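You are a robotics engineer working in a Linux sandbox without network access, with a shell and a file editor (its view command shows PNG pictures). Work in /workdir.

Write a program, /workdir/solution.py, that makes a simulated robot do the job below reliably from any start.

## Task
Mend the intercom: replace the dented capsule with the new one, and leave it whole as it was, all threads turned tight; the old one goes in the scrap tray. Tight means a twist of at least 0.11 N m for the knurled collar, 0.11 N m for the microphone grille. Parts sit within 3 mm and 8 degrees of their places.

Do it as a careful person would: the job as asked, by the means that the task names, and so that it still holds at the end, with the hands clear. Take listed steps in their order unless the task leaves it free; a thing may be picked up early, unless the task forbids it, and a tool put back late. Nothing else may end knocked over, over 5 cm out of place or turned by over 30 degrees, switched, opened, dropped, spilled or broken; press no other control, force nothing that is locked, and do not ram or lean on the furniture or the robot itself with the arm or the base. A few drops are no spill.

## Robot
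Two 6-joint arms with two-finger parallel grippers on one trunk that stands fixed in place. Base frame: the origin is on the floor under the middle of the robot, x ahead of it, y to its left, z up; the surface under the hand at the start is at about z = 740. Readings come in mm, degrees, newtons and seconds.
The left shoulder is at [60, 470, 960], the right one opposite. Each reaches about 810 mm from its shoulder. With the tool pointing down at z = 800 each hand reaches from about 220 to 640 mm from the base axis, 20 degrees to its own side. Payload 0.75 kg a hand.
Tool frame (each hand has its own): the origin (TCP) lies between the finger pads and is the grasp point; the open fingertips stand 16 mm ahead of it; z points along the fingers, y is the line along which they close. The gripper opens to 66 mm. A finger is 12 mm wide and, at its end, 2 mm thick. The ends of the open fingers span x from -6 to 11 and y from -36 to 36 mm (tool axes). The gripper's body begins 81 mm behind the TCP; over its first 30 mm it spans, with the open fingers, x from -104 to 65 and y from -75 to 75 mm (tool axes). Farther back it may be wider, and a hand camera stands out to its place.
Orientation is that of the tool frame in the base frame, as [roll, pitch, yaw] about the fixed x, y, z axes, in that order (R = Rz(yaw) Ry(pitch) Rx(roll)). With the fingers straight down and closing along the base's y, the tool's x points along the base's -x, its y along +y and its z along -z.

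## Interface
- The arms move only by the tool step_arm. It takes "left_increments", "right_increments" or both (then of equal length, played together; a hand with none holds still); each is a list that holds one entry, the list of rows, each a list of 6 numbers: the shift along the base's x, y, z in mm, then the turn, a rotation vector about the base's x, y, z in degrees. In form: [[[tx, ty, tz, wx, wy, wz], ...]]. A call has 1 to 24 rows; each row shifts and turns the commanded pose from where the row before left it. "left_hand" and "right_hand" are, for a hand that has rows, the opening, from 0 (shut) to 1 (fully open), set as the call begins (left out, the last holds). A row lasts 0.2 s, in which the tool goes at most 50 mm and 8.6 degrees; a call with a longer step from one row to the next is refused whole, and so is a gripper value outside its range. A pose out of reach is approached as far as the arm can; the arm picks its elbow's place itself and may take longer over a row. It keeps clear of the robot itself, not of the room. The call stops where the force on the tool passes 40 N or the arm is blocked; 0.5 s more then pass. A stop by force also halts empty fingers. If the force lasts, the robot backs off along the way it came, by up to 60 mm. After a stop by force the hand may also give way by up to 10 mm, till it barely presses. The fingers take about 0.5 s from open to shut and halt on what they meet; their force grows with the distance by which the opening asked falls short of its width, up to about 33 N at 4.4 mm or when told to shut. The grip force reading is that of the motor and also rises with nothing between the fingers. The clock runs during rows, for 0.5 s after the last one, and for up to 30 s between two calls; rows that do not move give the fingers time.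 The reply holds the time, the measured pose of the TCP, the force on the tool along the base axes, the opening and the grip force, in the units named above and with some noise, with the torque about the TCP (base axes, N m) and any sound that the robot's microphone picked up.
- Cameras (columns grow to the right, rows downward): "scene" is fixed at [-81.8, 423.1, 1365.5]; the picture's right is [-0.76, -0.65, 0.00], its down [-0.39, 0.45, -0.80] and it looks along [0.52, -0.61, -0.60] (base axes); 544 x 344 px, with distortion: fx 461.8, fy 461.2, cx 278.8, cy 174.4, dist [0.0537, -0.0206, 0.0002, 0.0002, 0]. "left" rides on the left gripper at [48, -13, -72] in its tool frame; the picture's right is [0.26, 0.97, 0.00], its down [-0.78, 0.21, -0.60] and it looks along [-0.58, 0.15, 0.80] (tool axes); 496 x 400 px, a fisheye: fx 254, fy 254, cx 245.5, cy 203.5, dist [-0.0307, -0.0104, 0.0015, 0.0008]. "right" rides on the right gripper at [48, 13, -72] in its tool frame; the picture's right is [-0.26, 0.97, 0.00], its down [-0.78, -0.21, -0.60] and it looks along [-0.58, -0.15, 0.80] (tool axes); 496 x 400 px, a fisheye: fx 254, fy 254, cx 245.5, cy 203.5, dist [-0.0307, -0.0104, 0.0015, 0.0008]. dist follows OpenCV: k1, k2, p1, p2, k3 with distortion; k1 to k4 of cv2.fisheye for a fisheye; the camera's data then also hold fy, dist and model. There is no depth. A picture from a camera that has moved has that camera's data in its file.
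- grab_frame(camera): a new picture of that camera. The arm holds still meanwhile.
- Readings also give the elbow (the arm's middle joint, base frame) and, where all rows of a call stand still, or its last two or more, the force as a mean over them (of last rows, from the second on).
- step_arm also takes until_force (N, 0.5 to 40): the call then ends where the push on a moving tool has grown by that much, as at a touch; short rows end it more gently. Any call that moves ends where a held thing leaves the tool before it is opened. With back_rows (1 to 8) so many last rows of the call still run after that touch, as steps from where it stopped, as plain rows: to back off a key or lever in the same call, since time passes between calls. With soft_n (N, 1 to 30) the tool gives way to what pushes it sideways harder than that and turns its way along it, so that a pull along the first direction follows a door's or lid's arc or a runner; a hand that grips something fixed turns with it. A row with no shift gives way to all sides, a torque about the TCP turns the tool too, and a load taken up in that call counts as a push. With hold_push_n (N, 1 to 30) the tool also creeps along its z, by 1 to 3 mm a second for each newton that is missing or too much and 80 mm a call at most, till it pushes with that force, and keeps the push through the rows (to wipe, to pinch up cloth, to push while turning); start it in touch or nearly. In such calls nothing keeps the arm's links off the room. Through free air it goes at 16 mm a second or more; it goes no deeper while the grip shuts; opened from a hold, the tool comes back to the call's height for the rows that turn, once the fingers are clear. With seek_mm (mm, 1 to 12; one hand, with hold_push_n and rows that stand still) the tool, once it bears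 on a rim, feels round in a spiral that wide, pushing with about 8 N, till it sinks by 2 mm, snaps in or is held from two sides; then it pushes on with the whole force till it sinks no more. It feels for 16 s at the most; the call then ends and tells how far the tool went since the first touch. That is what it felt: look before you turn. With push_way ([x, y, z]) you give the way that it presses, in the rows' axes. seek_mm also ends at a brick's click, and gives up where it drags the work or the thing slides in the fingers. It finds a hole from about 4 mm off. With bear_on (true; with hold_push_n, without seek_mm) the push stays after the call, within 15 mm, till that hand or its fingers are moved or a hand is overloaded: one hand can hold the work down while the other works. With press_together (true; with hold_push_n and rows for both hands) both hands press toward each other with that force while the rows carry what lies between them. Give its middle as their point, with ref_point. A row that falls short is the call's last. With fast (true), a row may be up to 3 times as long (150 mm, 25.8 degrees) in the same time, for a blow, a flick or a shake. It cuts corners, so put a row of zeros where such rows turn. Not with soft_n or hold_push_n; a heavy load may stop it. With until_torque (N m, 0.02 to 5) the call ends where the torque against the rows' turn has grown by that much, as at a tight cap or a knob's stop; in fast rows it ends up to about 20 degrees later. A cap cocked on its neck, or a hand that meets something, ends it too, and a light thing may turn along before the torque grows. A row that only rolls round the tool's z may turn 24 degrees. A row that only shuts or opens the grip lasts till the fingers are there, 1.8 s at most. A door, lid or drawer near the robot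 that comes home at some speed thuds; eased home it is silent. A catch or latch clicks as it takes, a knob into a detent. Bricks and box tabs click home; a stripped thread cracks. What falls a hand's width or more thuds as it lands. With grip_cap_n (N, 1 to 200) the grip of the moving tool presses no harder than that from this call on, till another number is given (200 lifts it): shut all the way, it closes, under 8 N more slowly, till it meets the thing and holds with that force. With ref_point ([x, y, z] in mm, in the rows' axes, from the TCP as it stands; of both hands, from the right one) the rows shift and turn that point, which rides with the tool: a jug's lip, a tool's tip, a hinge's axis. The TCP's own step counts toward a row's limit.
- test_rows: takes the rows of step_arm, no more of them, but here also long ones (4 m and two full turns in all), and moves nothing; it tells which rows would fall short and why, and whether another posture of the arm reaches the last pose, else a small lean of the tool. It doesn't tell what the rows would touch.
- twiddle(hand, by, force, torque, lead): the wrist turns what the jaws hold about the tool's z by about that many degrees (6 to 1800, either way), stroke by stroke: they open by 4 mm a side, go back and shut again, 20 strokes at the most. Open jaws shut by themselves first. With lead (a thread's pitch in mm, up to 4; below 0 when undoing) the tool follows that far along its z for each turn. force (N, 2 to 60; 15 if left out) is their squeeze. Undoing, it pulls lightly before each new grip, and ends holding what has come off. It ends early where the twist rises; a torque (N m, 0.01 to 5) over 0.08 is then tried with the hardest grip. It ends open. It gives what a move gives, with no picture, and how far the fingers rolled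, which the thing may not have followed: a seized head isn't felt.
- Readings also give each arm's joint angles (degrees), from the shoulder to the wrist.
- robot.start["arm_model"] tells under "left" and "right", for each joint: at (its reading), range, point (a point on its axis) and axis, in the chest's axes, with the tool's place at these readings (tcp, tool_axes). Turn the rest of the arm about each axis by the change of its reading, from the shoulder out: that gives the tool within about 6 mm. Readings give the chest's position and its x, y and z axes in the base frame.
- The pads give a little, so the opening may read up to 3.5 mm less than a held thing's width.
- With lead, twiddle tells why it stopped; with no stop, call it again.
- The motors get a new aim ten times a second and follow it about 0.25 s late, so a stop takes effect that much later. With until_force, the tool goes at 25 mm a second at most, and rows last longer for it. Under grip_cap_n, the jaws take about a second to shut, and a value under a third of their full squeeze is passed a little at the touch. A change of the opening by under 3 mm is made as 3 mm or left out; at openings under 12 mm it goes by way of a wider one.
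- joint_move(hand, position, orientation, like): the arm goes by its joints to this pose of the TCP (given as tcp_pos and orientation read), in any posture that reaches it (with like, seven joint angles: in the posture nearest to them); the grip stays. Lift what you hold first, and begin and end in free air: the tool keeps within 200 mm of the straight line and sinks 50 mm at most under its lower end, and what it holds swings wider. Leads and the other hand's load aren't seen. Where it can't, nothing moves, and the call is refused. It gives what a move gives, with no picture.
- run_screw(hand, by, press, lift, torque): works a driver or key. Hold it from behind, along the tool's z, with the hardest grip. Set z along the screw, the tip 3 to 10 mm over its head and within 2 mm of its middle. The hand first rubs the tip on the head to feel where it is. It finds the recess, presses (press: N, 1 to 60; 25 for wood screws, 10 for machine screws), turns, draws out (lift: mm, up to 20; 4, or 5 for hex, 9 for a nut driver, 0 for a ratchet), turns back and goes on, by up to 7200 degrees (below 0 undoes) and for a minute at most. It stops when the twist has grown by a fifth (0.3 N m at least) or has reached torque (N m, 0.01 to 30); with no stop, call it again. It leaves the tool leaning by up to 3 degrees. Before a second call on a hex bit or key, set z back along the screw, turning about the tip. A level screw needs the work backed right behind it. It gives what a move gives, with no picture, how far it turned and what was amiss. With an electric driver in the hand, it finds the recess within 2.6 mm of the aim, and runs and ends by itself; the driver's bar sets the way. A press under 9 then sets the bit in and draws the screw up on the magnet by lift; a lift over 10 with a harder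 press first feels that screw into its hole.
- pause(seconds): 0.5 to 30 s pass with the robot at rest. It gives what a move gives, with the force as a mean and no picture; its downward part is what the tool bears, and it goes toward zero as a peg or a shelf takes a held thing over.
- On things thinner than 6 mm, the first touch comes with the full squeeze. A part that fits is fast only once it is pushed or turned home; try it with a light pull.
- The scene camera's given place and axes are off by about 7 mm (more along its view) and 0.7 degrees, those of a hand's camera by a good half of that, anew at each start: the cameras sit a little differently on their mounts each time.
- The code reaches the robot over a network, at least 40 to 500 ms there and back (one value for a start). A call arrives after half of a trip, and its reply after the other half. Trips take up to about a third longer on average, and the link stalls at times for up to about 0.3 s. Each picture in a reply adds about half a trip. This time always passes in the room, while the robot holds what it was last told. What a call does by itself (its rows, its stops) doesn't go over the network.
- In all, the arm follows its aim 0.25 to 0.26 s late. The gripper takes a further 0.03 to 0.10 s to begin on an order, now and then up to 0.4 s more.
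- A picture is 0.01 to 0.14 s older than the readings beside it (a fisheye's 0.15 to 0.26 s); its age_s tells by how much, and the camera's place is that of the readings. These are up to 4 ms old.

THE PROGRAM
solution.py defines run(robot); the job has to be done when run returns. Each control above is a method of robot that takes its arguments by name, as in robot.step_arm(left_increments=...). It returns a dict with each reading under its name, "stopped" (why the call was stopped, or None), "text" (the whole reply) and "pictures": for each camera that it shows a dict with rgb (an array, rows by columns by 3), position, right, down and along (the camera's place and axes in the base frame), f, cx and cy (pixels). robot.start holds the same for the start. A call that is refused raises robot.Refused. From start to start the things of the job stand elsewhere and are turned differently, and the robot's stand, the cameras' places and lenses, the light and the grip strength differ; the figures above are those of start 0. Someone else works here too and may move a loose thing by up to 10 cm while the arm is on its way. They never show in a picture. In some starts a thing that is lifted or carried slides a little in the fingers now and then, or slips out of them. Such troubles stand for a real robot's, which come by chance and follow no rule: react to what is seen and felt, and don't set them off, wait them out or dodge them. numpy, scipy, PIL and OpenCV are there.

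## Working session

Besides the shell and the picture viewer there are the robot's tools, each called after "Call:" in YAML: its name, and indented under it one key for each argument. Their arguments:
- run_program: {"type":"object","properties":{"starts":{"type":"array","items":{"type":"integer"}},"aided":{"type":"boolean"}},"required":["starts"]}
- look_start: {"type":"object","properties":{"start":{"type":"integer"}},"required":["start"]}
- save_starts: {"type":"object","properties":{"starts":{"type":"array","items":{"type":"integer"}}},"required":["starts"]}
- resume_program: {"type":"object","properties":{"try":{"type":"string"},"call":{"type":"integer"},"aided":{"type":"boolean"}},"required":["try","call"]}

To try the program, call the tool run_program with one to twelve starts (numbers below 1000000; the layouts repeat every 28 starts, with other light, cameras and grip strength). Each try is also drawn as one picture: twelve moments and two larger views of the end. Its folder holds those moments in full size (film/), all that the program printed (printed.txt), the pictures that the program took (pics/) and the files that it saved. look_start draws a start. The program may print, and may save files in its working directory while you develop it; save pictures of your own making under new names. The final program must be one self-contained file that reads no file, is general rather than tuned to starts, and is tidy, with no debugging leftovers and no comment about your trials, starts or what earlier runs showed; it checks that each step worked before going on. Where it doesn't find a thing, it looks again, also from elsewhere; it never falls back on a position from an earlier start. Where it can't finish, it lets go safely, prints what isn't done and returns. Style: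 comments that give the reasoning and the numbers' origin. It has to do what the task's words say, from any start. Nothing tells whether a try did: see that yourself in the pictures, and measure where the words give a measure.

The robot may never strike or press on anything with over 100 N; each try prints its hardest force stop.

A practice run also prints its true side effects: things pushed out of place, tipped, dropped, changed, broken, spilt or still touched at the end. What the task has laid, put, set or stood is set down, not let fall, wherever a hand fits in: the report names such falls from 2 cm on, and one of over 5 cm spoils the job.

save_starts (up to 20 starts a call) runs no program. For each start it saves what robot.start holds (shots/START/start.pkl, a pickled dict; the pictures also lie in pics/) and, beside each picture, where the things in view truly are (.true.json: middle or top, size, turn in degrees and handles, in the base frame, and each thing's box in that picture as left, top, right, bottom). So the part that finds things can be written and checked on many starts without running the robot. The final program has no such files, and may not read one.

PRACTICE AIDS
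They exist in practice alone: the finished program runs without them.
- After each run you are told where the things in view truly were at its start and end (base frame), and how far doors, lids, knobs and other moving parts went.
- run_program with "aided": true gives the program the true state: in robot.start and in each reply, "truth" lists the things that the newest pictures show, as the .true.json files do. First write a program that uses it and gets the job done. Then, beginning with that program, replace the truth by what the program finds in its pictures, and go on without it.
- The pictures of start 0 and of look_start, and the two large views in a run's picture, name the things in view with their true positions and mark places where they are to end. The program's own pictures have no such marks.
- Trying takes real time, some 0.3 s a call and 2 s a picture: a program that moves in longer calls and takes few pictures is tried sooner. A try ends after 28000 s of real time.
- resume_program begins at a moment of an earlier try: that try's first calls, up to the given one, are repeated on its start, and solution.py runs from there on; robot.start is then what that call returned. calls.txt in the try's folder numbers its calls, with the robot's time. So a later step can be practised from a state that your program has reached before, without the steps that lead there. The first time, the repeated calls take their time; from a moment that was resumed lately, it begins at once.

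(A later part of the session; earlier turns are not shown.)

View /workdir/pics/m1.png

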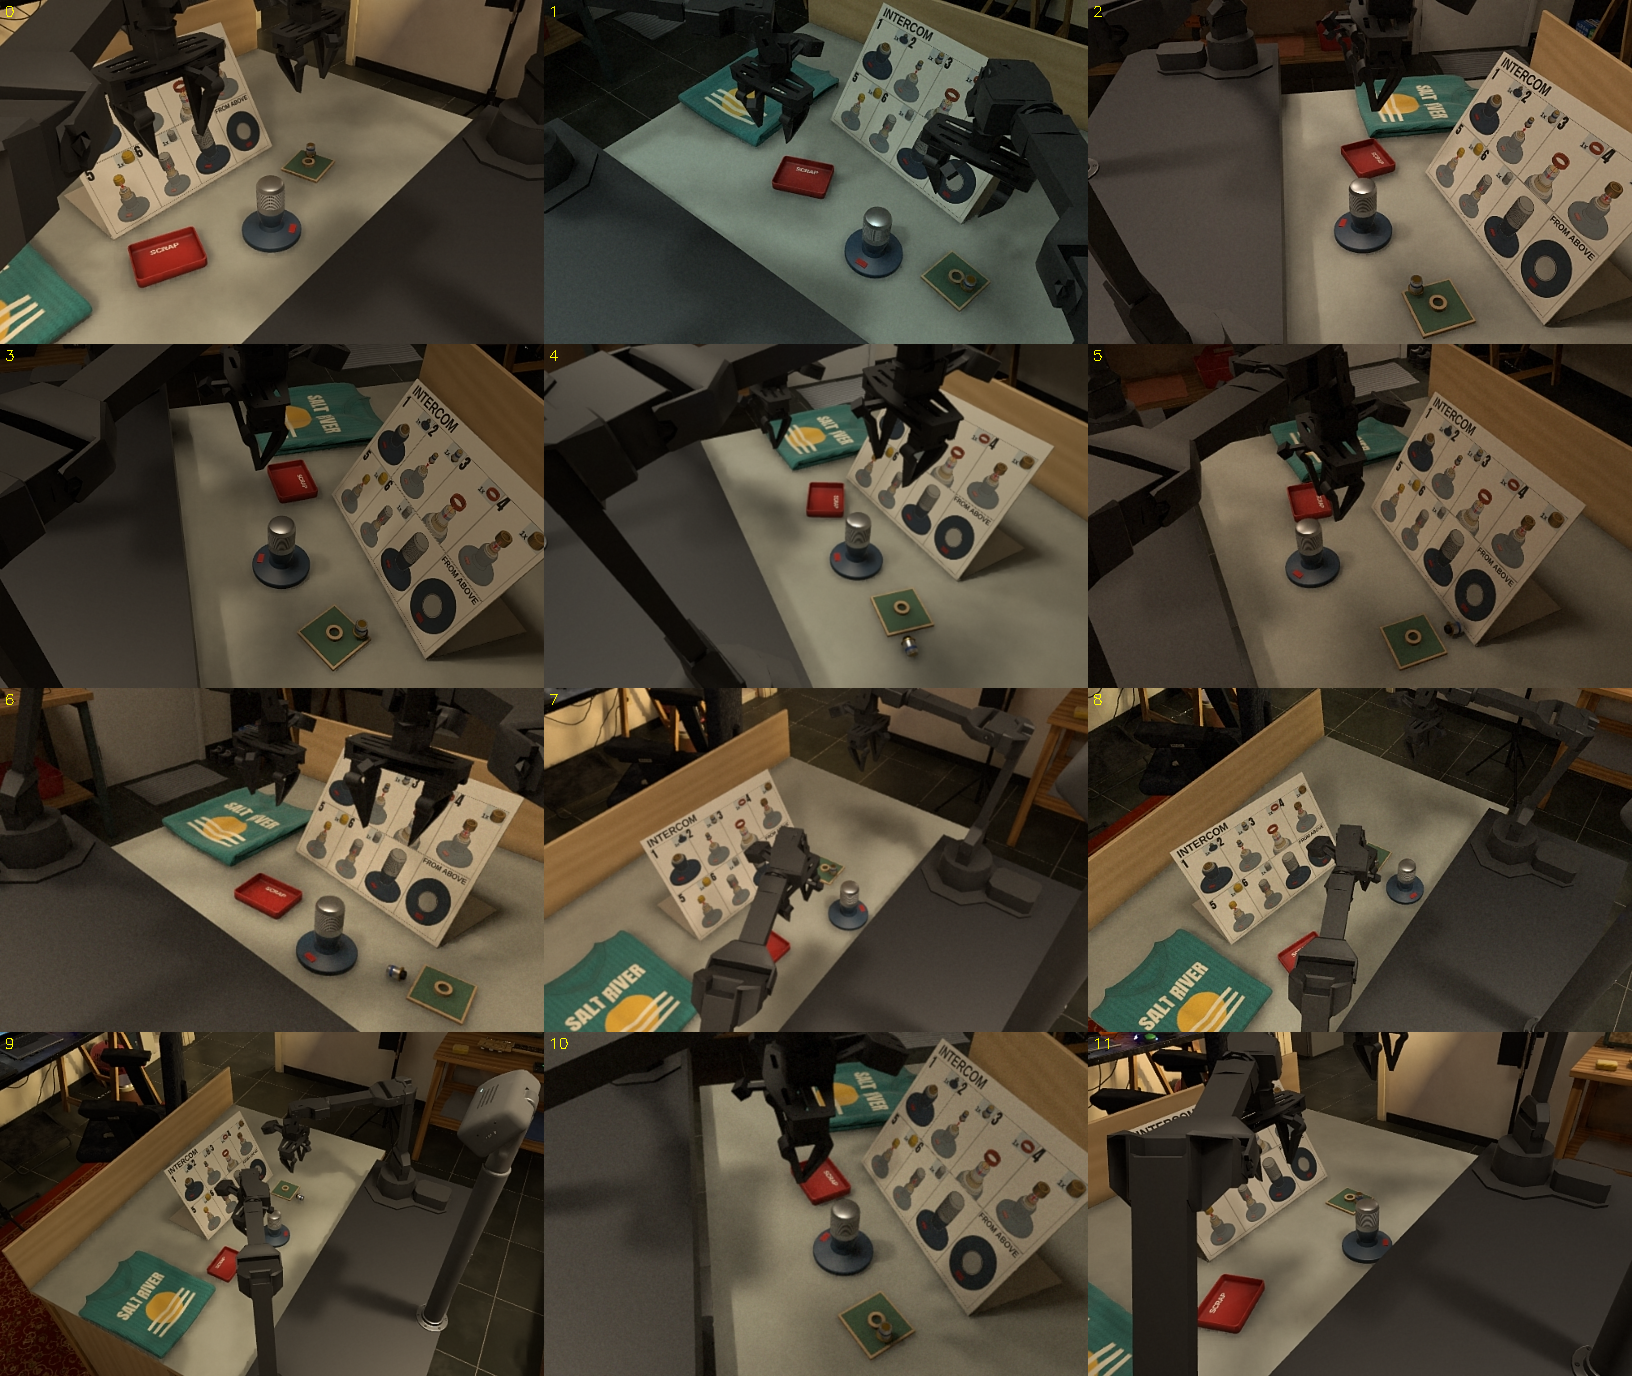

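View /workdir/pics/m2.png

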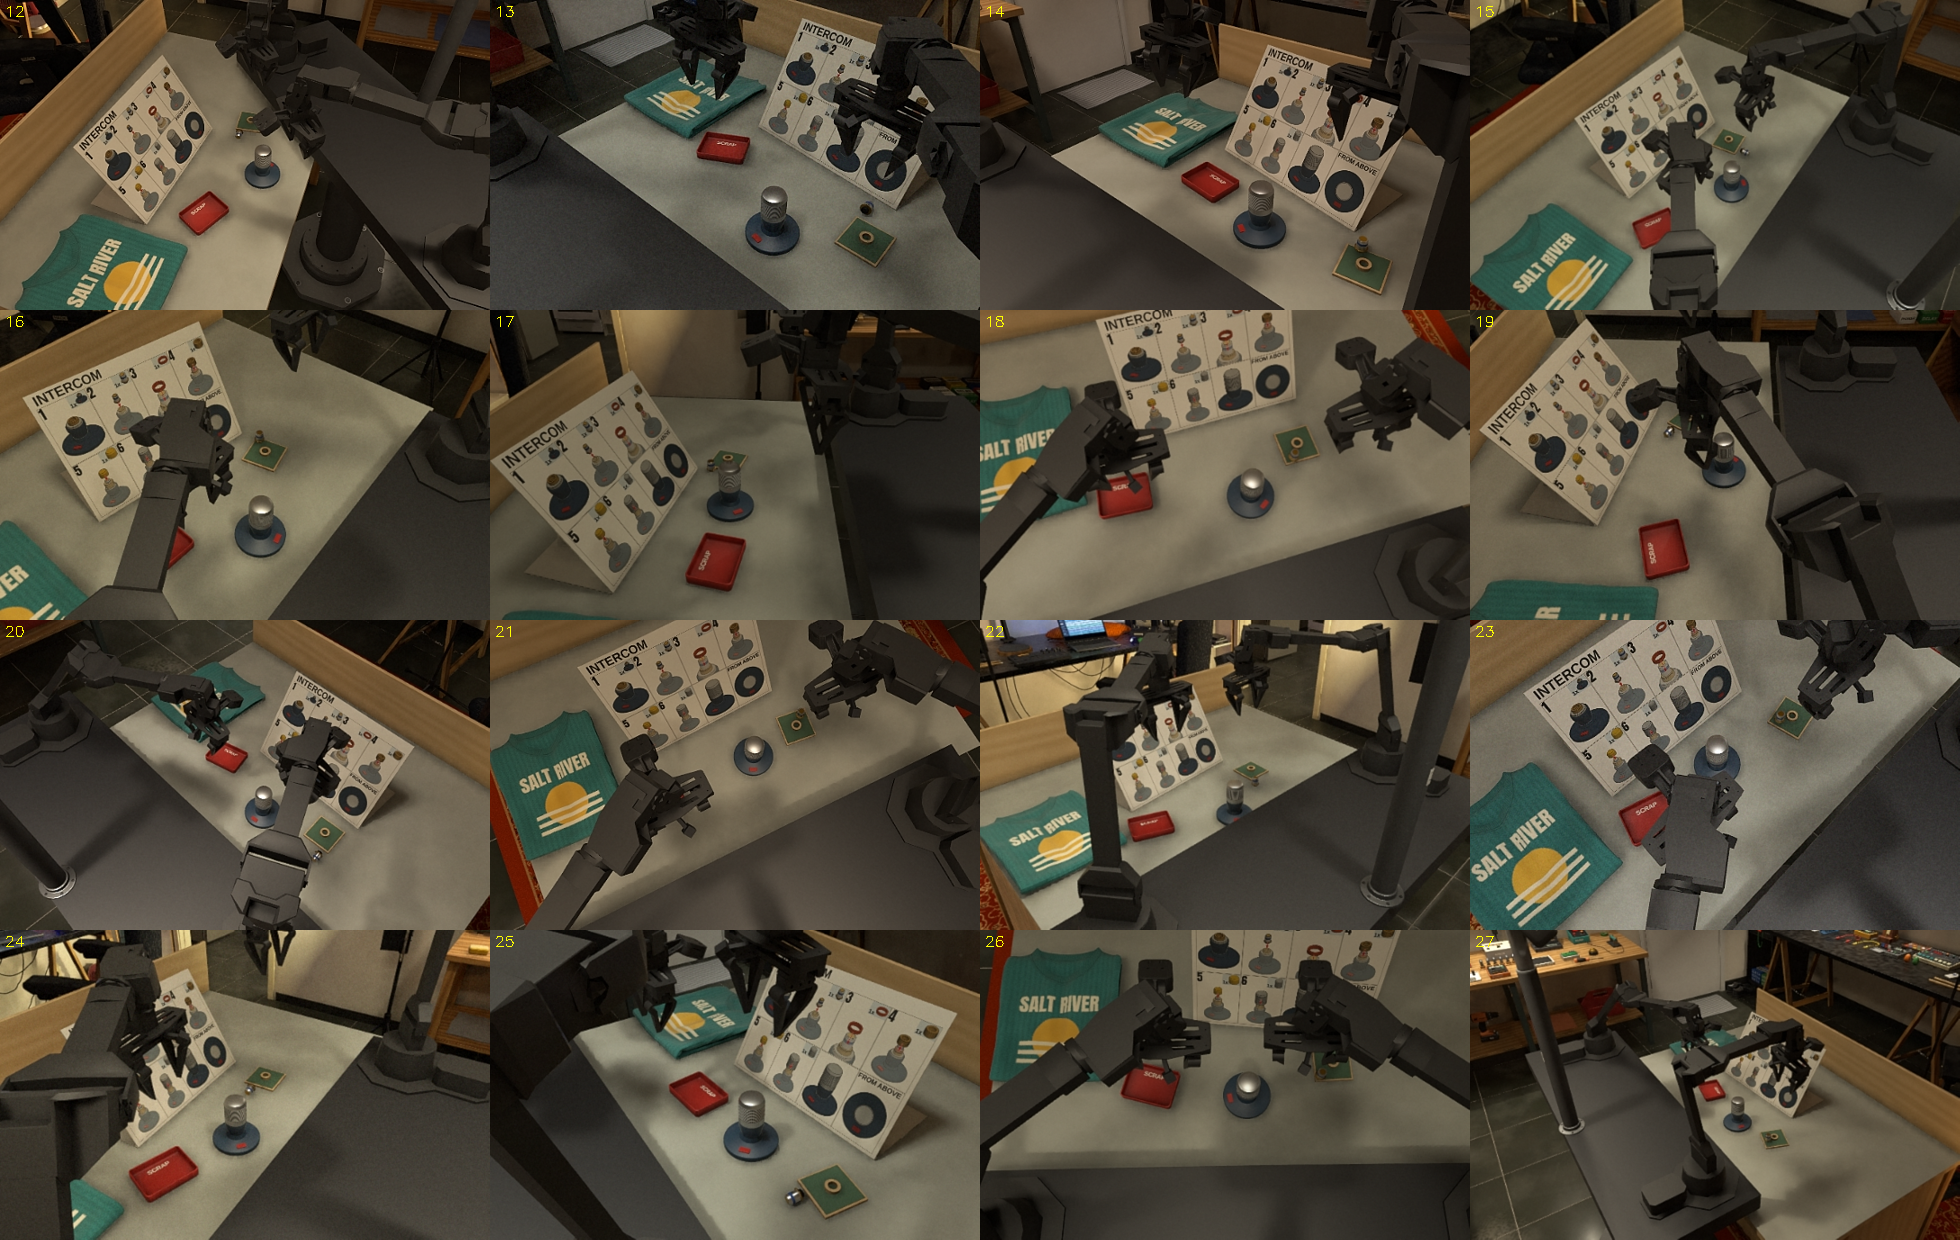

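```bash
cd /workdir; python3 -c "
import json,glob,pickle
for s in range(40):
    th={}
    for c in ['scene','left','right']:
        for t in json.load(open(f'shots/{s}/pics/000_{c}.true.json'))['things']:
            if 'centre' in t: th[t['name']]=t
    d=pickle.load(open(f'shots/{s}/start.pkl','rb'))
    g=lambda n:(th[n]['centre'][:2],th[n].get('yaw')) if n in th else None
    print(s,'mic',g('intercom microphone'),'board',g('capsule board'),'tray',g('scrap tray'),'leaf',g('intercom leaflet'))
    t=th.get('new capsule'); 
    if t: print('       ',{k:v for k,v in t.items() if k not in('box','name')})
    o=[k for k in th if k not in ('new capsule','intercom microphone','capsule board','scrap tray','intercom leaflet','microphone grille')]
    if o: print('    other',[th[k] for k in o])
"
```

```text
0 mic ([346.0, -49.0], -62.0) board ([421.0, -257.0], -81.0) tray ([438.0, 122.0], -115.0) leaf ([638.0, -56.0], -92.0)
        {'centre': [436.0, -285.0, 763.0], 'size': [26.0, 26.0, 31.0], 'yaw': -135.0, 'tilt': 0, 'foot_top_z': [748.0, 779.0]}
1 mic ([366.0, -116.0], -90.0) board ([411.0, -267.0], -102.0) tray ([431.0, 114.0], -68.0) leaf ([675.0, -35.0], -103.0)
        {'centre': [405.0, -291.0, 764.0], 'size': [26.0, 26.0, 31.0], 'yaw': 58.0, 'tilt': 3, 'foot_top_z': [747.0, 780.0]}
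2 mic ([323.0, -152.0], -114.0) board ([415.0, -342.0], -81.0) tray ([368.0, 76.0], -74.0) leaf ([623.0, -176.0], -79.0)
        {'centre': [387.0, -310.0, 763.0], 'size': [26.0, 26.0, 31.0], 'yaw': -118.0, 'tilt': 0, 'foot_top_z': [748.0, 779.0]}
    other [{'name': 't-shirt', 'centre': [548.0, 305.0, 751.0], 'corners': [[712.0, 164.0, 752.0], [710.0, 447.0, 750.0], [391.0, 443.0, 766.0], [389.0, 168.0, 747.0]], 'top_z': 773.0, 'own_corners': [[705.0, 350.0, 749.0], [705.0, 258.0, 750.0], [603.0, 205.0, 750.0], [603.0, 406.0, 750.0]], 'lies_open': 0.29, 'neck': [731.0, 305.0, 742.0], 'box': [407, 26, 518, 184]}]
3 mic ([353.0, -125.0], -112.0) board ([406.0, -295.0], -64.0) tray ([433.0, 108.0], -87.0) leaf ([621.0, -153.0], -86.0)
        {'centre': [449.0, -303.0, 763.0], 'size': [26.0, 26.0, 31.0], 'yaw': 119.0, 'tilt': 0, 'foot_top_z': [748.0, 779.0]}
4 mic ([388.0, -207.0], -109.0) board ([402.0, -359.0], -99.0) tray ([414.0, 4.0], -117.0) leaf ([621.0, -125.0], -85.0)
        {'centre': [372.0, -431.0, 752.0], 'size': [26.0, 26.0, 31.0], 'yaw': 176.0, 'tilt': 98, 'foot_top_z': [731.0, 772.0]}
5 mic ([362.0, -67.0], -66.0) board ([458.0, -310.0], -95.0) tray ([428.0, 132.0], -100.0) leaf ([647.0, -157.0], -91.0)
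        {'centre': [533.0, -323.0, 752.0], 'size': [26.0, 26.0, 31.0], 'yaw': 55.0, 'tilt': 98, 'foot_top_z': [734.0, 769.0]}
6 mic ([334.0, -69.0], -96.0) board ([397.0, -263.0], -79.0) tray ([371.0, 122.0], -83.0) leaf ([614.0, -12.0], -99.0)
        {'centre': [375.0, -189.0, 752.0], 'size': [26.0, 26.0, 31.0], 'yaw': 1.0, 'tilt': 98, 'foot_top_z': [731.0, 772.0]}
    other [{'name': 't-shirt', 'centre': [548.0, 405.0, 751.0], 'corners': [[712.0, 264.0, 752.0], [710.0, 547.0, 750.0], [391.0, 543.0, 766.0], [389.0, 268.0, 747.0]], 'top_z': 773.0, 'own_corners': [[705.0, 450.0, 749.0], [705.0, 358.0, 750.0], [603.0, 305.0, 750.0], [603.0, 506.0, 750.0]], 'lies_open': 0.29, 'neck': [731.0, 405.0, 742.0], 'box': [436, 70, 518, 186]}]
7 mic ([272.0, -240.0], -37.0) board ([426.0, -342.0], -87.0) tray ([376.0, -3.0], -93.0) leaf ([613.0, -152.0], -95.0)
        {'centre': [396.0, -342.0, 763.0], 'size': [26.0, 26.0, 31.0], 'yaw': -15.0, 'tilt': 0, 'foot_top_z': [748.0, 779.0]}
8 mic ([270.0, -243.0], -114.0) board ([418.0, -299.0], -87.0) tray ([380.0, 96.0], -109.0) leaf ([626.0, -51.0], -101.0)
        {'centre': [391.0, -269.0, 763.0], 'size': [26.0, 26.0, 31.0], 'yaw': -179.0, 'tilt': 0, 'foot_top_z': [748.0, 779.0]}
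9 mic ([382.0, -130.0], -64.0) board ([460.0, -360.0], -90.0) tray ([462.0, 66.0], -89.0) leaf ([661.0, -214.0], -95.0)
        {'centre': [387.0, -344.0, 752.0], 'size': [26.0, 26.0, 31.0], 'yaw': 82.0, 'tilt': 98, 'foot_top_z': [731.0, 772.0]}
    other [{'name': 't-shirt', 'centre': [598.0, 305.0, 751.0], 'corners': [[762.0, 164.0, 752.0], [760.0, 447.0, 750.0], [441.0, 443.0, 766.0], [439.0, 168.0, 747.0]], 'top_z': 773.0, 'own_corners': [[755.0, 350.0, 749.0], [755.0, 258.0, 750.0], [653.0, 205.0, 750.0], [653.0, 406.0, 750.0]], 'lies_open': 0.29, 'neck': [781.0, 305.0, 742.0], 'box': [417, 65, 518, 241]}]
10 mic ([431.0, -144.0], -137.0) board ([447.0, -300.0], -70.0) tray ([430.0, 51.0], -76.0) leaf ([661.0, -96.0], -81.0)
        {'centre': [450.0, -328.0, 763.0], 'size': [26.0, 26.0, 31.0], 'yaw': 128.0, 'tilt': 0, 'foot_top_z': [748.0, 779.0]}
11 mic ([276.0, -140.0], -60.0) board ([413.0, -268.0], -92.0) tray ([396.0, 146.0], -69.0) leaf ([627.0, -123.0], -89.0)
        {'centre': [381.0, -263.0, 763.0], 'size': [26.0, 26.0, 31.0], 'yaw': -107.0, 'tilt': 0, 'foot_top_z': [748.0, 779.0]}
12 mic ([340.0, -56.0], -65.0) board ([269.0, -284.0], -128.0) tray ([559.0, 3.0], -162.0) leaf ([624.0, -246.0], -139.0)
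        {'centre': [334.0, -243.0, 752.0], 'size': [26.0, 26.0, 31.0], 'yaw': -36.0, 'tilt': 98, 'foot_top_z': [734.0, 769.0]}
13 mic ([337.0, -92.0], -102.0) board ([444.0, -246.0], -89.0) tray ([468.0, 167.0], -62.0) leaf ([677.0, -54.0], -96.0)
        {'centre': [520.0, -207.0, 752.0], 'size': [26.0, 26.0, 31.0], 'yaw': -60.0, 'tilt': 98, 'foot_top_z': [734.0, 769.0]}
14 mic ([368.0, -101.0], -124.0) board ([409.0, -314.0], -81.0) tray ([417.0, 85.0], -95.0) leaf ([616.0, -67.0], -99.0)
        {'centre': [444.0, -293.0, 763.0], 'size': [26.0, 26.0, 31.0], 'yaw': -173.0, 'tilt': 0, 'foot_top_z': [748.0, 779.0]}
    other [{'name': 't-shirt', 'centre': [548.0, 355.0, 751.0], 'corners': [[712.0, 214.0, 752.0], [710.0, 497.0, 750.0], [391.0, 493.0, 766.0], [389.0, 218.0, 747.0]], 'top_z': 773.0, 'own_corners': [[705.0, 400.0, 749.0], [705.0, 308.0, 750.0], [603.0, 255.0, 750.0], [603.0, 456.0, 750.0]], 'lies_open': 0.29, 'neck': [731.0, 355.0, 742.0], 'box': [447, 37, 517, 170]}]
15 mic ([345.0, -91.0], -41.0) board ([458.0, -250.0], -83.0) tray ([448.0, 155.0], -119.0) leaf ([662.0, -98.0], -95.0)
        {'centre': [384.0, -234.0, 752.0], 'size': [26.0, 26.0, 31.0], 'yaw': -111.0, 'tilt': 98, 'foot_top_z': [734.0, 769.0]}
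16 mic ([319.0, -102.0], -77.0) board ([455.0, -299.0], -77.0) tray ([459.0, 61.0], -94.0) leaf ([677.0, -128.0], -100.0)
        {'centre': [493.0, -324.0, 763.0], 'size': [26.0, 26.0, 31.0], 'yaw': 73.0, 'tilt': 0, 'foot_top_z': [748.0, 779.0]}
17 mic ([433.0, -110.0], -147.0) board ([464.0, -304.0], -104.0) tray ([437.0, 67.0], -99.0) leaf ([672.0, -69.0], -100.0)
        {'centre': [504.0, -258.0, 755.0], 'size': [26.0, 26.0, 31.0], 'yaw': -46.0, 'tilt': 0, 'foot_top_z': [740.0, 771.0]}
18 mic ([352.0, -200.0], -55.0) board ([447.0, -351.0], -89.0) tray ([434.0, 82.0], -94.0) leaf ([667.0, -185.0], -89.0)
        {'centre': [415.0, -330.0, 763.0], 'size': [26.0, 26.0, 31.0], 'yaw': -69.0, 'tilt': 0, 'foot_top_z': [748.0, 779.0]}
19 mic ([325.0, -155.0], -40.0) board ([435.0, -344.0], -123.0) tray ([443.0, 75.0], -72.0) leaf ([661.0, -201.0], -99.0)
        {'centre': [483.0, -286.0, 752.0], 'size': [26.0, 26.0, 31.0], 'yaw': 176.0, 'tilt': 98, 'foot_top_z': [734.0, 769.0]}
20 mic ([347.0, -182.0], -85.0) board ([425.0, -363.0], -86.0) tray ([415.0, 56.0], -76.0) leaf ([608.0, -214.0], -91.0)
        {'centre': [351.0, -396.0, 752.0], 'size': [26.0, 26.0, 31.0], 'yaw': 94.0, 'tilt': 98, 'foot_top_z': [734.0, 769.0]}
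21 mic ([389.0, -153.0], -117.0) board ([416.0, -302.0], -96.0) tray ([373.0, 129.0], -92.0) leaf ([628.0, -75.0], -87.0)
        {'centre': [440.0, -327.0, 763.0], 'size': [26.0, 26.0, 31.0], 'yaw': 83.0, 'tilt': 0, 'foot_top_z': [748.0, 779.0]}
22 mic ([282.0, -38.0], -122.0) board ([430.0, -262.0], -90.0) tray ([401.0, 181.0], -111.0) leaf ([622.0, -18.0], -84.0)
        {'centre': [357.0, -207.0, 755.0], 'size': [26.0, 26.0, 31.0], 'yaw': 177.0, 'tilt': 0, 'foot_top_z': [740.0, 771.0]}
23 mic ([460.0, -42.0], -112.0) board ([419.0, -265.0], -78.0) tray ([472.0, 158.0], -107.0) leaf ([663.0, -25.0], -92.0)
        {'centre': [435.0, -236.0, 763.0], 'size': [26.0, 26.0, 31.0], 'yaw': -37.0, 'tilt': 0, 'foot_top_z': [748.0, 779.0]}
24 mic ([325.0, -116.0], -129.0) board ([394.0, -363.0], -85.0) tray ([389.0, 59.0], -108.0) leaf ([601.0, -175.0], -87.0)
        {'centre': [397.0, -287.0, 752.0], 'size': [26.0, 26.0, 31.0], 'yaw': -148.0, 'tilt': 98, 'foot_top_z': [734.0, 769.0]}
    other [{'name': 't-shirt', 'centre': [548.0, 305.0, 751.0], 'corners': [[712.0, 164.0, 752.0], [710.0, 447.0, 750.0], [391.0, 443.0, 766.0], [389.0, 168.0, 747.0]], 'top_z': 773.0, 'own_corners': [[705.0, 351.0, 749.0], [705.0, 259.0, 750.0], [603.0, 205.0, 750.0], [603.0, 406.0, 750.0]], 'lies_open': 0.29, 'neck': [731.0, 305.0, 742.0], 'box': [429, 38, 516, 160]}]
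25 mic ([382.0, -225.0], -54.0) board ([431.0, -406.0], -99.0) tray ([365.0, -41.0], -86.0) leaf ([619.0, -180.0], -84.0)
        {'centre': [362.0, -384.0, 752.0], 'size': [26.0, 26.0, 31.0], 'yaw': -97.0, 'tilt': 98, 'foot_top_z': [734.0, 769.0]}
    other [{'name': 't-shirt', 'centre': [548.0, 255.0, 751.0], 'corners': [[712.0, 114.0, 752.0], [710.0, 397.0, 750.0], [391.0, 393.0, 766.0], [389.0, 118.0, 747.0]], 'top_z': 773.0, 'own_corners': [[705.0, 300.0, 749.0], [705.0, 208.0, 750.0], [603.0, 155.0, 750.0], [603.0, 356.0, 750.0]], 'lies_open': 0.29, 'neck': [731.0, 255.0, 742.0], 'box': [423, 46, 519, 197]}]
26 mic ([347.0, 4.0], -168.0) board ([425.0, -202.0], -88.0) tray ([375.0, 229.0], -105.0) leaf ([611.0, -88.0], -96.0)
        {'centre': [392.0, -171.0, 763.0], 'size': [26.0, 26.0, 31.0], 'yaw': 8.0, 'tilt': 0, 'foot_top_z': [748.0, 779.0]}
27 mic ([360.0, -211.0], -12.0) board ([424.0, -362.0], -111.0) tray ([380.0, 17.0], -103.0) leaf ([629.0, -87.0], -84.0)
        {'centre': [395.0, -360.0, 763.0], 'size': [26.0, 26.0, 31.0], 'yaw': 140.0, 'tilt': 0, 'foot_top_z': [748.0, 779.0]}
28 mic ([346.0, -49.0], -62.0) board ([421.0, -257.0], -81.0) tray ([438.0, 122.0], -115.0) leaf ([638.0, -56.0], -92.0)
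        {'centre': [436.0, -285.0, 763.0], 'size': [26.0, 26.0, 31.0], 'yaw': -135.0, 'tilt': 0, 'foot_top_z': [748.0, 779.0]}
29 mic ([367.0, -116.0], -90.0) board ([411.0, -267.0], -102.0) tray ([431.0, 114.0], -68.0) leaf ([675.0, -35.0], -103.0)
        {'centre': [405.0, -291.0, 764.0], 'size': [26.0, 26.0, 31.0], 'yaw': 58.0, 'tilt': 3, 'foot_top_z': [747.0, 780.0]}
30 mic ([323.0, -152.0], -114.0) board ([415.0, -342.0], -81.0) tray ([368.0, 77.0], -74.0) leaf ([623.0, -176.0], -79.0)
        {'centre': [387.0, -310.0, 763.0], 'size': [26.0, 26.0, 31.0], 'yaw': -118.0, 'tilt': 0, 'foot_top_z': [748.0, 779.0]}
31 mic ([353.0, -125.0], -112.0) board ([406.0, -295.0], -64.0) tray ([433.0, 108.0], -87.0) leaf ([621.0, -153.0], -86.0)
        {'centre': [449.0, -303.0, 763.0], 'size': [26.0, 26.0, 31.0], 'yaw': 119.0, 'tilt': 0, 'foot_top_z': [748.0, 779.0]}
    other [{'name': 't-shirt', 'centre': [548.0, 355.0, 751.0], 'corners': [[712.0, 214.0, 752.0], [710.0, 497.0, 750.0], [391.0, 493.0, 766.0], [389.0, 218.0, 747.0]], 'top_z': 773.0, 'own_corners': [[705.0, 400.0, 749.0], [705.0, 308.0, 750.0], [603.0, 255.0, 750.0], [603.0, 456.0, 750.0]], 'lies_open': 0.29, 'neck': [731.0, 355.0, 742.0], 'box': [491, 105, 519, 189]}]
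32 mic ([388.0, -207.0], -109.0) board ([402.0, -359.0], -99.0) tray ([414.0, 4.0], -117.0) leaf ([621.0, -125.0], -85.0)
        {'centre': [372.0, -431.0, 752.0], 'size': [26.0, 26.0, 31.0], 'yaw': 176.0, 'tilt': 98, 'foot_top_z': [731.0, 772.0]}
33 mic ([362.0, -67.0], -66.0) board ([458.0, -310.0], -95.0) tray ([428.0, 133.0], -100.0) leaf ([647.0, -157.0], -91.0)
        {'centre': [533.0, -323.0, 752.0], 'size': [26.0, 26.0, 31.0], 'yaw': 55.0, 'tilt': 98, 'foot_top_z': [734.0, 769.0]}
34 mic ([334.0, -69.0], -96.0) board ([397.0, -263.0], -79.0) tray ([371.0, 122.0], -83.0) leaf ([614.0, -12.0], -99.0)
        {'centre': [375.0, -189.0, 752.0], 'size': [26.0, 26.0, 31.0], 'yaw': 1.0, 'tilt': 98, 'foot_top_z': [731.0, 772.0]}
    other [{'name': 't-shirt', 'centre': [548.0, 405.0, 751.0], 'corners': [[712.0, 264.0, 752.0], [710.0, 547.0, 750.0], [391.0, 543.0, 766.0], [389.0, 268.0, 747.0]], 'top_z': 773.0, 'own_corners': [[705.0, 450.0, 749.0], [705.0, 358.0, 750.0], [603.0, 305.0, 750.0], [603.0, 506.0, 750.0]], 'lies_open': 0.29, 'neck': [731.0, 405.0, 742.0], 'box': [455, 43, 518, 183]}]
35 mic ([272.0, -240.0], -37.0) board ([426.0, -342.0], -87.0) tray ([376.0, -3.0], -93.0) leaf ([613.0, -152.0], -95.0)
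        {'centre': [396.0, -342.0, 763.0], 'size': [26.0, 26.0, 31.0], 'yaw': -15.0, 'tilt': 0, 'foot_top_z': [748.0, 779.0]}
36 mic ([270.0, -243.0], -114.0) board ([418.0, -299.0], -87.0) tray ([380.0, 96.0], -109.0) leaf ([626.0, -51.0], -101.0)
        {'centre': [391.0, -269.0, 763.0], 'size': [26.0, 26.0, 31.0], 'yaw': -179.0, 'tilt': 0, 'foot_top_z': [748.0, 779.0]}
37 mic ([382.0, -130.0], -64.0) board ([460.0, -360.0], -90.0) tray ([462.0, 66.0], -89.0) leaf ([661.0, -214.0], -95.0)
        {'centre': [387.0, -344.0, 752.0], 'size': [26.0, 26.0, 31.0], 'yaw': 82.0, 'tilt': 98, 'foot_top_z': [731.0, 772.0]}
    other [{'name': 't-shirt', 'centre': [598.0, 305.0, 751.0], 'corners': [[762.0, 164.0, 752.0], [760.0, 447.0, 750.0], [441.0, 443.0, 766.0], [439.0, 168.0, 747.0]], 'top_z': 773.0, 'own_corners': [[755.0, 350.0, 749.0], [755.0, 258.0, 750.0], [653.0, 205.0, 750.0], [653.0, 406.0, 750.0]], 'lies_open': 0.29, 'neck': [781.0, 305.0, 742.0], 'box': [423, 73, 518, 239]}]
38 mic ([431.0, -144.0], -137.0) board ([447.0, -300.0], -70.0) tray ([430.0, 51.0], -76.0) leaf ([661.0, -96.0], -81.0)
        {'centre': [450.0, -328.0, 763.0], 'size': [26.0, 26.0, 31.0], 'yaw': 128.0, 'tilt': 0, 'foot_top_z': [748.0, 779.0]}
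    other [{'name': 't-shirt', 'centre': [598.0, 355.0, 751.0], 'corners': [[762.0, 214.0, 752.0], [760.0, 497.0, 750.0], [441.0, 493.0, 766.0], [439.0, 218.0, 747.0]], 'top_z': 773.0, 'own_corners': [[755.0, 400.0, 749.0], [755.0, 308.0, 750.0], [653.0, 255.0, 750.0], [653.0, 456.0, 750.0]], 'lies_open': 0.29, 'neck': [781.0, 355.0, 742.0], 'box': [468, 74, 518, 186]}]
39 mic ([276.0, -140.0], -60.0) board ([413.0, -268.0], -92.0) tray ([396.0, 146.0], -69.0) leaf ([627.0, -123.0], -89.0)
        {'centre': [381.0, -263.0, 763.0], 'size': [26.0, 26.0, 31.0], 'yaw': -107.0, 'tilt': 0, 'foot_top_z': [748.0, 779.0]}
```

```bash
cd /workdir; mkdir -p dev; cat > dev/lib0.py <<'E'
import numpy as np, cv2, pickle, time
from scipy.spatial.transform import Rotation as Rot

def rpy(o): return Rot.from_euler('xyz', o, degrees=True).as_matrix()
def rv(v): return Rot.from_rotvec(np.asarray(v,float), degrees=True).as_matrix()
def tovec(R): return Rot.from_matrix(R).as_rotvec(degrees=True)
DOWN=np.diag([-1.,1,-1])
CAM={'left':dict(p=np.array([48,-13,-72.]),along=np.array([-.58,.15,.80])),'right':dict(p=np.array([48,13,-72.]),along=np.array([-.58,-.15,.80]))}
class Rb:
    def __init__(s,robot):
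        s.r=robot; s.last=robot.start; s.n=0; s.log=[]
    def pose(s,h): return np.array(s.last[h+'_tcp_pos'],float), rpy(s.last[h+'_orientation'])
    def call(s,name,**k):
        r=getattr(s.r,name)(**k)
        if 'left_tcp_pos' in r: s.last=r
        s.log.append((name,k,{a:b for a,b in r.items() if a!='pictures'}))
        return r
    def show(s,h,tag=''):
        r=s.last
        print(tag,'t',r['time'],h,r[h+'_tcp_pos'],r[h+'_orientation'],'F',r[h+'_ft_force'],'T',r[h+'_torque'],'w',r[h+'_gripper_width'],r[h+'_finger_force'],r['stopped'])
    def rel(s,h,d,w=(0,0,0),step=40,rstep=8,hand=None,**k):
        d=np.array(d,float); w=np.array(w,float)
        n=int(max(1,np.ceil(np.linalg.norm(d)/step),np.ceil(np.linalg.norm(w)/rstep)))
        row=[float(x) for x in np.r_[d,w]/n]
        while n>0:
            m=min(n,24); n-=m
            a={h+'_increments':[[row]*m]}
            if hand is not None: a[h+'_hand']=hand
            r=s.call('step_arm',**a,**k)
            if r['stopped']: break
        return r
    def goto(s,h,p,R=None,it=1,**k):
        for i in range(it):
            p0,R0=s.pose(h)
            w=tovec(R@R0.T) if R is not None else np.zeros(3)
            r=s.rel(h,np.array(p)-p0,w,**k)
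        return r
    def snap(s,c,tag):
        r=s.call('grab_frame',camera=c)
        p=r['pictures'][c]
        cv2.imwrite(f'{tag}.png',p['rgb'][:,:,::-1])
        pickle.dump({k:v for k,v in r.items()},open(f'{tag}.pkl','wb'))
        return p
E
cat > dev/e1.py <<'E'
def run(robot):
    b=Rb(robot)
    h='right'
    b.show(h)
    r=b.rel(h,[0,0,0]); b.show(h,'zero'); print(r['text']); print(r.keys(), r['pictures'].keys())
    r=b.rel(h,[0,0,0]); b.show(h,'zero')
    r=b.rel(h,[0,0,10]); b.show(h,'+10')
    r=b.rel(h,[0,0,-10]); b.show(h,'-10')
    b.rel('left',[-40,200,0])
    R=rv([0,-22,0])@DOWN
    for i,(y,z,x) in enumerate([(-200,1000,570),(-110,1000,570),(-20,1000,570),(60,1000,570),(60,900,500),(-20,900,500),(-110,900,500),(-200,900,500)]):
        b.goto(h,[x,y,z],R); b.show(h,f'goal {x,y,z}')
        b.snap(h,f'leaf{i}')
    print(b.last['text'])
    b.goto(h,[400,-280,900],DOWN); b.show(h)
    b.goto(h,[420,-285,830],DOWN); b.show(h)
    b.snap(h,'cap0')
    b.goto(h,[400,-285,800],DOWN); b.show(h)
    b.snap(h,'cap1')
    b.goto(h,[400,-285,920],DOWN); b.show(h)
    b.goto(h,[346,-49,920],DOWN); b.show(h)
    b.snap(h,'mic0')
    b.goto(h,[346,-49,885],DOWN); b.show(h)
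    b.snap(h,'mic1')
E
cat dev/lib0.py dev/e1.py > solution.py
```

```text
(no output)
```

Call:
run_program:
  starts: [0]
  aided: true

```text
start 0: the program ran to its end; ended at 25 s after 31 calls; force stops 0; side effects: none; picture: runs/004_start0/film.png
truly, at the start (base frame, mm): intercom microphone middle [346.0, -49.0, 778.0], turned -62.0 degrees; new capsule middle [436.0, -285.0, 763.0], turned -135.0 degrees; microphone grille middle [346.0, -49.0, 831.0], turned -62.0 degrees; scrap tray top [438.0, 122.0, 744.0], turned -115.0 degrees; capsule board middle [421.0, -257.0, 748.0], turned -81.0 degrees; scrap tray middle [438.0, 122.0, 751.0], turned -115.0 degrees; intercom leaflet middle [638.0, -56.0, 873.0], turned -92.0 degrees
truly, at the end (base frame, mm): intercom microphone middle [346.0, -49.0, 778.0], turned -62.0 degrees; new capsule middle [436.0, -285.0, 763.0], turned -135.0 degrees; microphone grille middle [346.0, -49.0, 831.0], turned -62.0 degrees; scrap tray top [438.0, 122.0, 744.0], turned -115.0 degrees; scrap tray middle [438.0, 122.0, 751.0], turned -115.0 degrees; capsule board middle [421.0, -257.0, 748.0], turned -81.0 degrees; intercom leaflet middle [638.0, -56.0, 873.0], turned -92.0 degrees
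, 993.9] [179.8, 21.1, -180.0] F [-8.4, -5.6, -1.9] T [-0.01, 0.13, -0.05] w 66.0 0.0 None
goal (570, -110, 1000) t 8.3 right [570.8, -113.5, 1000.4] [-179.8, 22.5, -179.4] F [-4.8, -4.2, -1.5] T [0.09, -0.1, 0.07] w 66.0 0.0 None
goal (570, -20, 1000) t 9.3 right [571.2, -113.3, 1001.5] [-179.9, 22.6, -179.6] F [-4.0, -3.6, 0.5] T [0.13, -0.13, 0.07] w 66.0 0.0 None
goal (570, 60, 1000) t 10.3 right [571.4, -113.2, 1001.3] [-180.0, 22.7, -179.7] F [-2.7, -3.3, -0.5] T [0.17, -0.09, 0.05] w 66.0 0.0 None
goal (500, 60, 900) t 11.4 right [560.0, -93.6, 987.8] [-179.7, 22.5, -179.4] F [1.6, 1.0, 1.5] T [-0.06, 0.22, -0.01] w 66.0 0.1 None
goal (500, -20, 900) t 13.0 right [499.0, -23.5, 904.8] [179.7, 22.2, 179.9] F [2.7, 3.0, 1.3] T [-0.11, 0.18, -0.06] w 66.0 0.1 None
goal (500, -110, 900) t 14.4 right [500.1, -111.9, 887.0] [-179.1, 21.1, 179.6] F [7.6, 7.5, -1.8] T [-0.03, 0.14, -0.05] w 66.0 0.0 None
goal (500, -200, 900) t 16.1 right [502.0, -200.1, 903.1] [179.9, 22.1, 180.0] F [7.6, 5.6, -2.9] T [-0.2, 0.08, -0.03] w 66.0 0.1 None
time: 16.1
left_tcp_pos: [280.3, 342.5, 1063.2]
left_orientation: [179.5, -0.8, 179.9]
left_ft_force: [2.8, -2.7, -0.4]
left_torque: [-0.06, -0.08, -0.02]
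left_gripper_width: 66.0
left_finger_force: 0.1
left_joint angles: [30.1, -19.2, 0.0, 109.2, 0.0, 91.0, 29.9]
left_elbow: [22.9, 490.9, 1263.0]
right_tcp_pos: [502.0, -200.1, 903.1]
right_orientation: [179.9, 22.1, 180.0]
right_ft_force: [7.6, 5.6, -2.9]
right_torque: [-0.2, 0.08, -0.03]
right_gripper_width: 66.0
right_finger_force: 0.1
right_joint angles: [36.3, 24.9, 0.0, 88.5, -16.8, 49.8, 45.2]
right_elbow: [204.9, -363.1, 1206.9]
right joints allow a turn about the tool's z of: [130.0, -220.0]
chest position: [0.1, 0.1, 960.1]
chest axes: [[1.0, 0.0, 0.0], [0.0, 1.0, 0.0], [0.0, 0.0, 1.0]]
 t 17.7 right [403.3, -277.2, 907.8] [179.2, 0.9, 179.9] F [6.0, 3.8, -1.4] T [0.02, -0.16, 0.05] w 66.0 0.1 None
 t 18.7 right [418.8, -285.8, 839.6] [179.4, 0.2, 179.9] F [1.2, -0.3, 2.8] T [-0.04, 0.15, -0.02] w 66.0 0.0 None
 t 19.9 right [399.2, -286.1, 798.8] [179.9, 0.2, 180.0] F [1.4, 1.8, 3.7] T [-0.05, 0.17, -0.01] w 66.0 0.1 None
 t 21.5 right [396.3, -286.7, 906.1] [-179.1, -1.3, 180.0] F [-0.1, -0.8, -5.1] T [0.1, -0.11, -0.03] w 66.0 0.0 None
 t 23.6 right [346.0, -48.9, 928.2] [179.8, 1.0, -179.4] F [-4.6, -6.9, -1.6] T [0.17, -0.05, -0.03] w 66.0 0.0 None
 t 24.8 right [348.8, -47.5, 890.1] [179.8, 0.8, 179.7] F [0.6, 0.6, 2.2] T [-0.18, 0.02, 0.02] w 66.0 0.1 None
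```

```bash
cd /workdir; ls runs/004_start0 runs/004_start0/*/ | head -80; head -c 5000 runs/004_start0/printed.txt; cat runs/004_start0/calls.txt | head -20 | cut -c1-250
```

```text
runs/004_start0:
calls.txt
cap0.pkl
cap0.png
cap1.pkl
cap1.png
film
film.png
leaf0.pkl
leaf0.png
leaf1.pkl
leaf1.png
leaf2.pkl
leaf2.png
leaf3.pkl
leaf3.png
leaf4.pkl
leaf4.png
leaf5.pkl
leaf5.png
leaf6.pkl
leaf6.png
leaf7.pkl
leaf7.png
mic0.pkl
mic0.png
mic1.pkl
mic1.png
pics
printed.txt
solution.py

runs/004_start0/film/:
00_0s.png
01_0s.png
02_5s.png
03_5s.png
04_10s.png
05_10s.png
06_16s.png
07_16s.png
08_22s.png
09_22s.png
10_25s.png
11_25s.png

runs/004_start0/pics/:
000_left.json
000_left.png
000_right.json
000_right.png
000_scene.json
000_scene.png
008_right.json
008_right.png
010_right.json
010_right.png
012_right.json
012_right.png
015_right.json
015_right.png
017_right.json
017_right.png
019_right.json
019_right.png
021_right.json
021_right.png
024_right.json
024_right.png
027_right.json
027_right.png
029_right.json
029_right.png
033_right.json
033_right.png
035_right.json
035_right.png
 t 0.0 right [372.2, -188.4, 997.9] [-179.4, -0.6, -179.8] F [0.4, -0.2, 0.0] T [-0.02, 0.03, 0.0] w 66.0 0.0 None
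zero t 0.8 right [372.3, -188.3, 997.9] [-179.4, -0.6, -179.8] F [-2.4, -2.9, -1.3] T [0.1, -0.08, 0.01] w 66.0 0.1 None
time: 0.8
left_tcp_pos: [322.8, 143.6, 1060.0]
left_orientation: [179.2, -0.6, 179.8]
left_ft_force: [-0.2, -0.3, -0.6]
left_mean force: [-0.03, 0.4, -0.17]
left_torque: [-0.04, -0.06, 0.03]
left_gripper_width: 66.0
left_finger_force: 0.0
left_joint angles: [51.1, 12.5, 0.0, 73.7, 0.0, 94.8, 50.9]
left_elbow: [137.2, 374.2, 1240.1]
right_tcp_pos: [372.3, -188.3, 997.9]
right_orientation: [-179.4, -0.6, -179.8]
right_ft_force: [-2.4, -2.9, -1.3]
right_mean force: [-1.88, -1.58, -0.66]
right_torque: [0.1, -0.08, 0.01]
right_gripper_width: 66.0
right_finger_force: 0.1
right_joint angles: [42.1, 13.2, 0.0, 84.6, 0.0, 83.1, 41.8]
right_elbow: [154.1, -384.8, 1239.0]
right joints allow a turn about the tool's z of: [130.0, -210.0]
chest position: [0.1, 0.1, 960.1]
chest axes: [[1.0, 0.0, 0.0], [0.0, 1.0, 0.0], [0.0, 0.0, 1.0]]
dict_keys(['stopped', 'text', 'time', 'left_tcp_pos', 'left_orientation', 'left_ft_force', 'left_mean force', 'left_torque', 'left_gripper_width', 'left_finger_force', 'left_joint angles', 'left_elbow', 'right_tcp_pos', 'right_orientation', 'right_ft_force', 'right_mean force', 'right_torque', 'right_gripper_width', 'right_finger_force', 'right_joint angles', 'right_elbow', "right joints allow a turn about the tool's z of", 'chest position', 'chest axes', 'truth', 'pictures']) dict_keys([])
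zero t 1.6 right [372.3, -188.2, 998.0] [-179.4, -0.6, -179.8] F [-1.5, -2.2, -1.4] T [0.08, -0.08, -0.02] w 66.0 0.1 None
+10 t 2.4 right [372.0, -188.5, 1005.1] [-179.1, -0.9, -179.8] F [-3.8, -3.3, -2.6] T [0.13, -0.13, 0.01] w 66.0 0.1 None
-10 t 3.3 right [372.9, -187.7, 1000.3] [-179.5, -0.5, -179.8] F [2.5, 1.6, 2.1] T [-0.1, 0.12, -0.02] w 66.0 0.1 None
goal (570, -200, 1000) t 6.8 right [568.0, -201.9, 993.9] [179.8, 21.1, -180.0] F [-8.4, -5.6, -1.9] T [-0.01, 0.13, -0.05] w 66.0 0.0 None
goal (570, -110, 1000) t 8.3 right [570.8, -113.5, 1000.4] [-179.8, 22.5, -179.4] F [-4.8, -4.2, -1.5] T [0.09, -0.1, 0.07] w 66.0 0.0 None
goal (570, -20, 1000) t 9.3 right [571.2, -113.3, 1001.5] [-179.9, 22.6, -179.6] F [-4.0, -3.6, 0.5] T [0.13, -0.13, 0.07] w 66.0 0.0 None
goal (570, 60, 1000) t 10.3 right [571.4, -113.2, 1001.3] [-180.0, 22.7, -179.7] F [-2.7, -3.3, -0.5] T [0.17, -0.09, 0.05] w 66.0 0.0 None
goal (500, 60, 900) t 11.4 right [560.0, -93.6, 987.8] [-179.7, 22.5, -179.4] F [1.6, 1.0, 1.5] T [-0.06, 0.22, -0.01] w 66.0 0.1 None
goal (500, -20, 900) t 13.0 right [499.0, -23.5, 904.8] [179.7, 22.2, 179.9] F [2.7, 3.0, 1.3] T [-0.11, 0.18, -0.06] w 66.0 0.1 None
goal (500, -110, 900) t 14.4 right [500.1, -111.9, 887.0] [-179.1, 21.1, 179.6] F [7.6, 7.5, -1.8] T [-0.03, 0.14, -0.05] w 66.0 0.0 None
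goal (500, -200, 900) t 16.1 right [502.0, -200.1, 903.1] [179.9, 22.1, 180.0] F [7.6, 5.6, -2.9] T [-0.2, 0.08, -0.03] w 66.0 0.1 None
time: 16.1
left_tcp_pos: [280.3, 342.5, 1063.2]
left_orientation: [179.5, -0.8, 179.9]
left_ft_force: [2.8, -2.7, -0.4]
left_torque: [-0.06, -0.08, -0.02]
left_gripper_width: 66.0
left_finger_force: 0.1
left_joint angles: [30.1, -19.2, 0.0, 109.2, 0.0, 91.0, 29.9]
left_elbow: [22.9, 490.9, 1263.0]
right_tcp_pos: [502.0, -200.1, 903.1]
right_orientation: [179.9, 22.1, 180.0]
right_ft_force: [7.6, 5.6, -2.9]
right_torque: [-0.2, 0.08, -0.03]
right_gripper_width: 66.0
right_finger_force: 0.1
right_joint angles: [36.3, 24.9, 0.0, 88.5, -16.8, 49.8, 45.2]
right_elbow: [204.9, -363.1, 1206.9]
right joints allow a turn about the tool's z of: [130.0, -220.0]
chest position: [0.1, 0.1, 960.1]
chest axes: [[1.0, 0.0, 0.0], [0.0, 1.0, 0.0], [0.0, 0.0, 1.0]]
 t 17.7 right [403.3, -277.2, 907.8] [179.2, 0.9, 179.9] F [6.0, 3.8, -1.4] T [0.02, -0.16, 0.05] w 66.0 0.1 None
 t 18.7 right [418.8, -285.8, 839.6] [179.4, 0.2, 179.9] F [1.2, -0.3, 2.8] T [-0.04, 0.15, -0.02] w 66.0 0.0 None
 t 19.9 right [399.2, -286.1, 798.8] [179.9, 0.2, 180.0] F [1.4, 1.8, 3.7] T [-0.05, 0.17, -0.01] w 66.0 0.1 None
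 t 21.5 right [396.3, -286.7, 906.1] [-179.1, -1.3, 180.0] F [-0.1, -0.8, -5.1] T [0.1, -0.11, -0.03] w 66.0 0.0 None
 t 23.6 right [346.0, -48.9, 928.2] [179.8, 1.0, -179.4] F [-4.6, -6.9, -1.6] T [0.17, -0.05, -0.03] w 66.0 0.0 None
 t 24.8 right [348.8, -47.5, 890.1] [179.8, 0.8, 179.7] F [0.6, 0.6, 2.2] T [-0.18, 0.02, 0.02] w 66.0 0.1 None
1 0.8 s step_arm
2 1.6 s step_arm
3 2.4 s step_arm
4 3.3 s step_arm
5 5.1 s step_arm
6 6.8 s step_arm
7 6.9 s grab_frame
8 8.3 s step_arm
9 8.4 s grab_frame
10 9.3 s step_arm
11 9.4 s grab_frame
12 10.3 s step_arm
13 10.4 s grab_frame
14 11.4 s step_arm
15 11.5 s grab_frame
16 13.0 s step_arm
17 13.1 s grab_frame
18 14.4 s step_arm
19 14.6 s grab_frame
20 16.1 s step_arm
```

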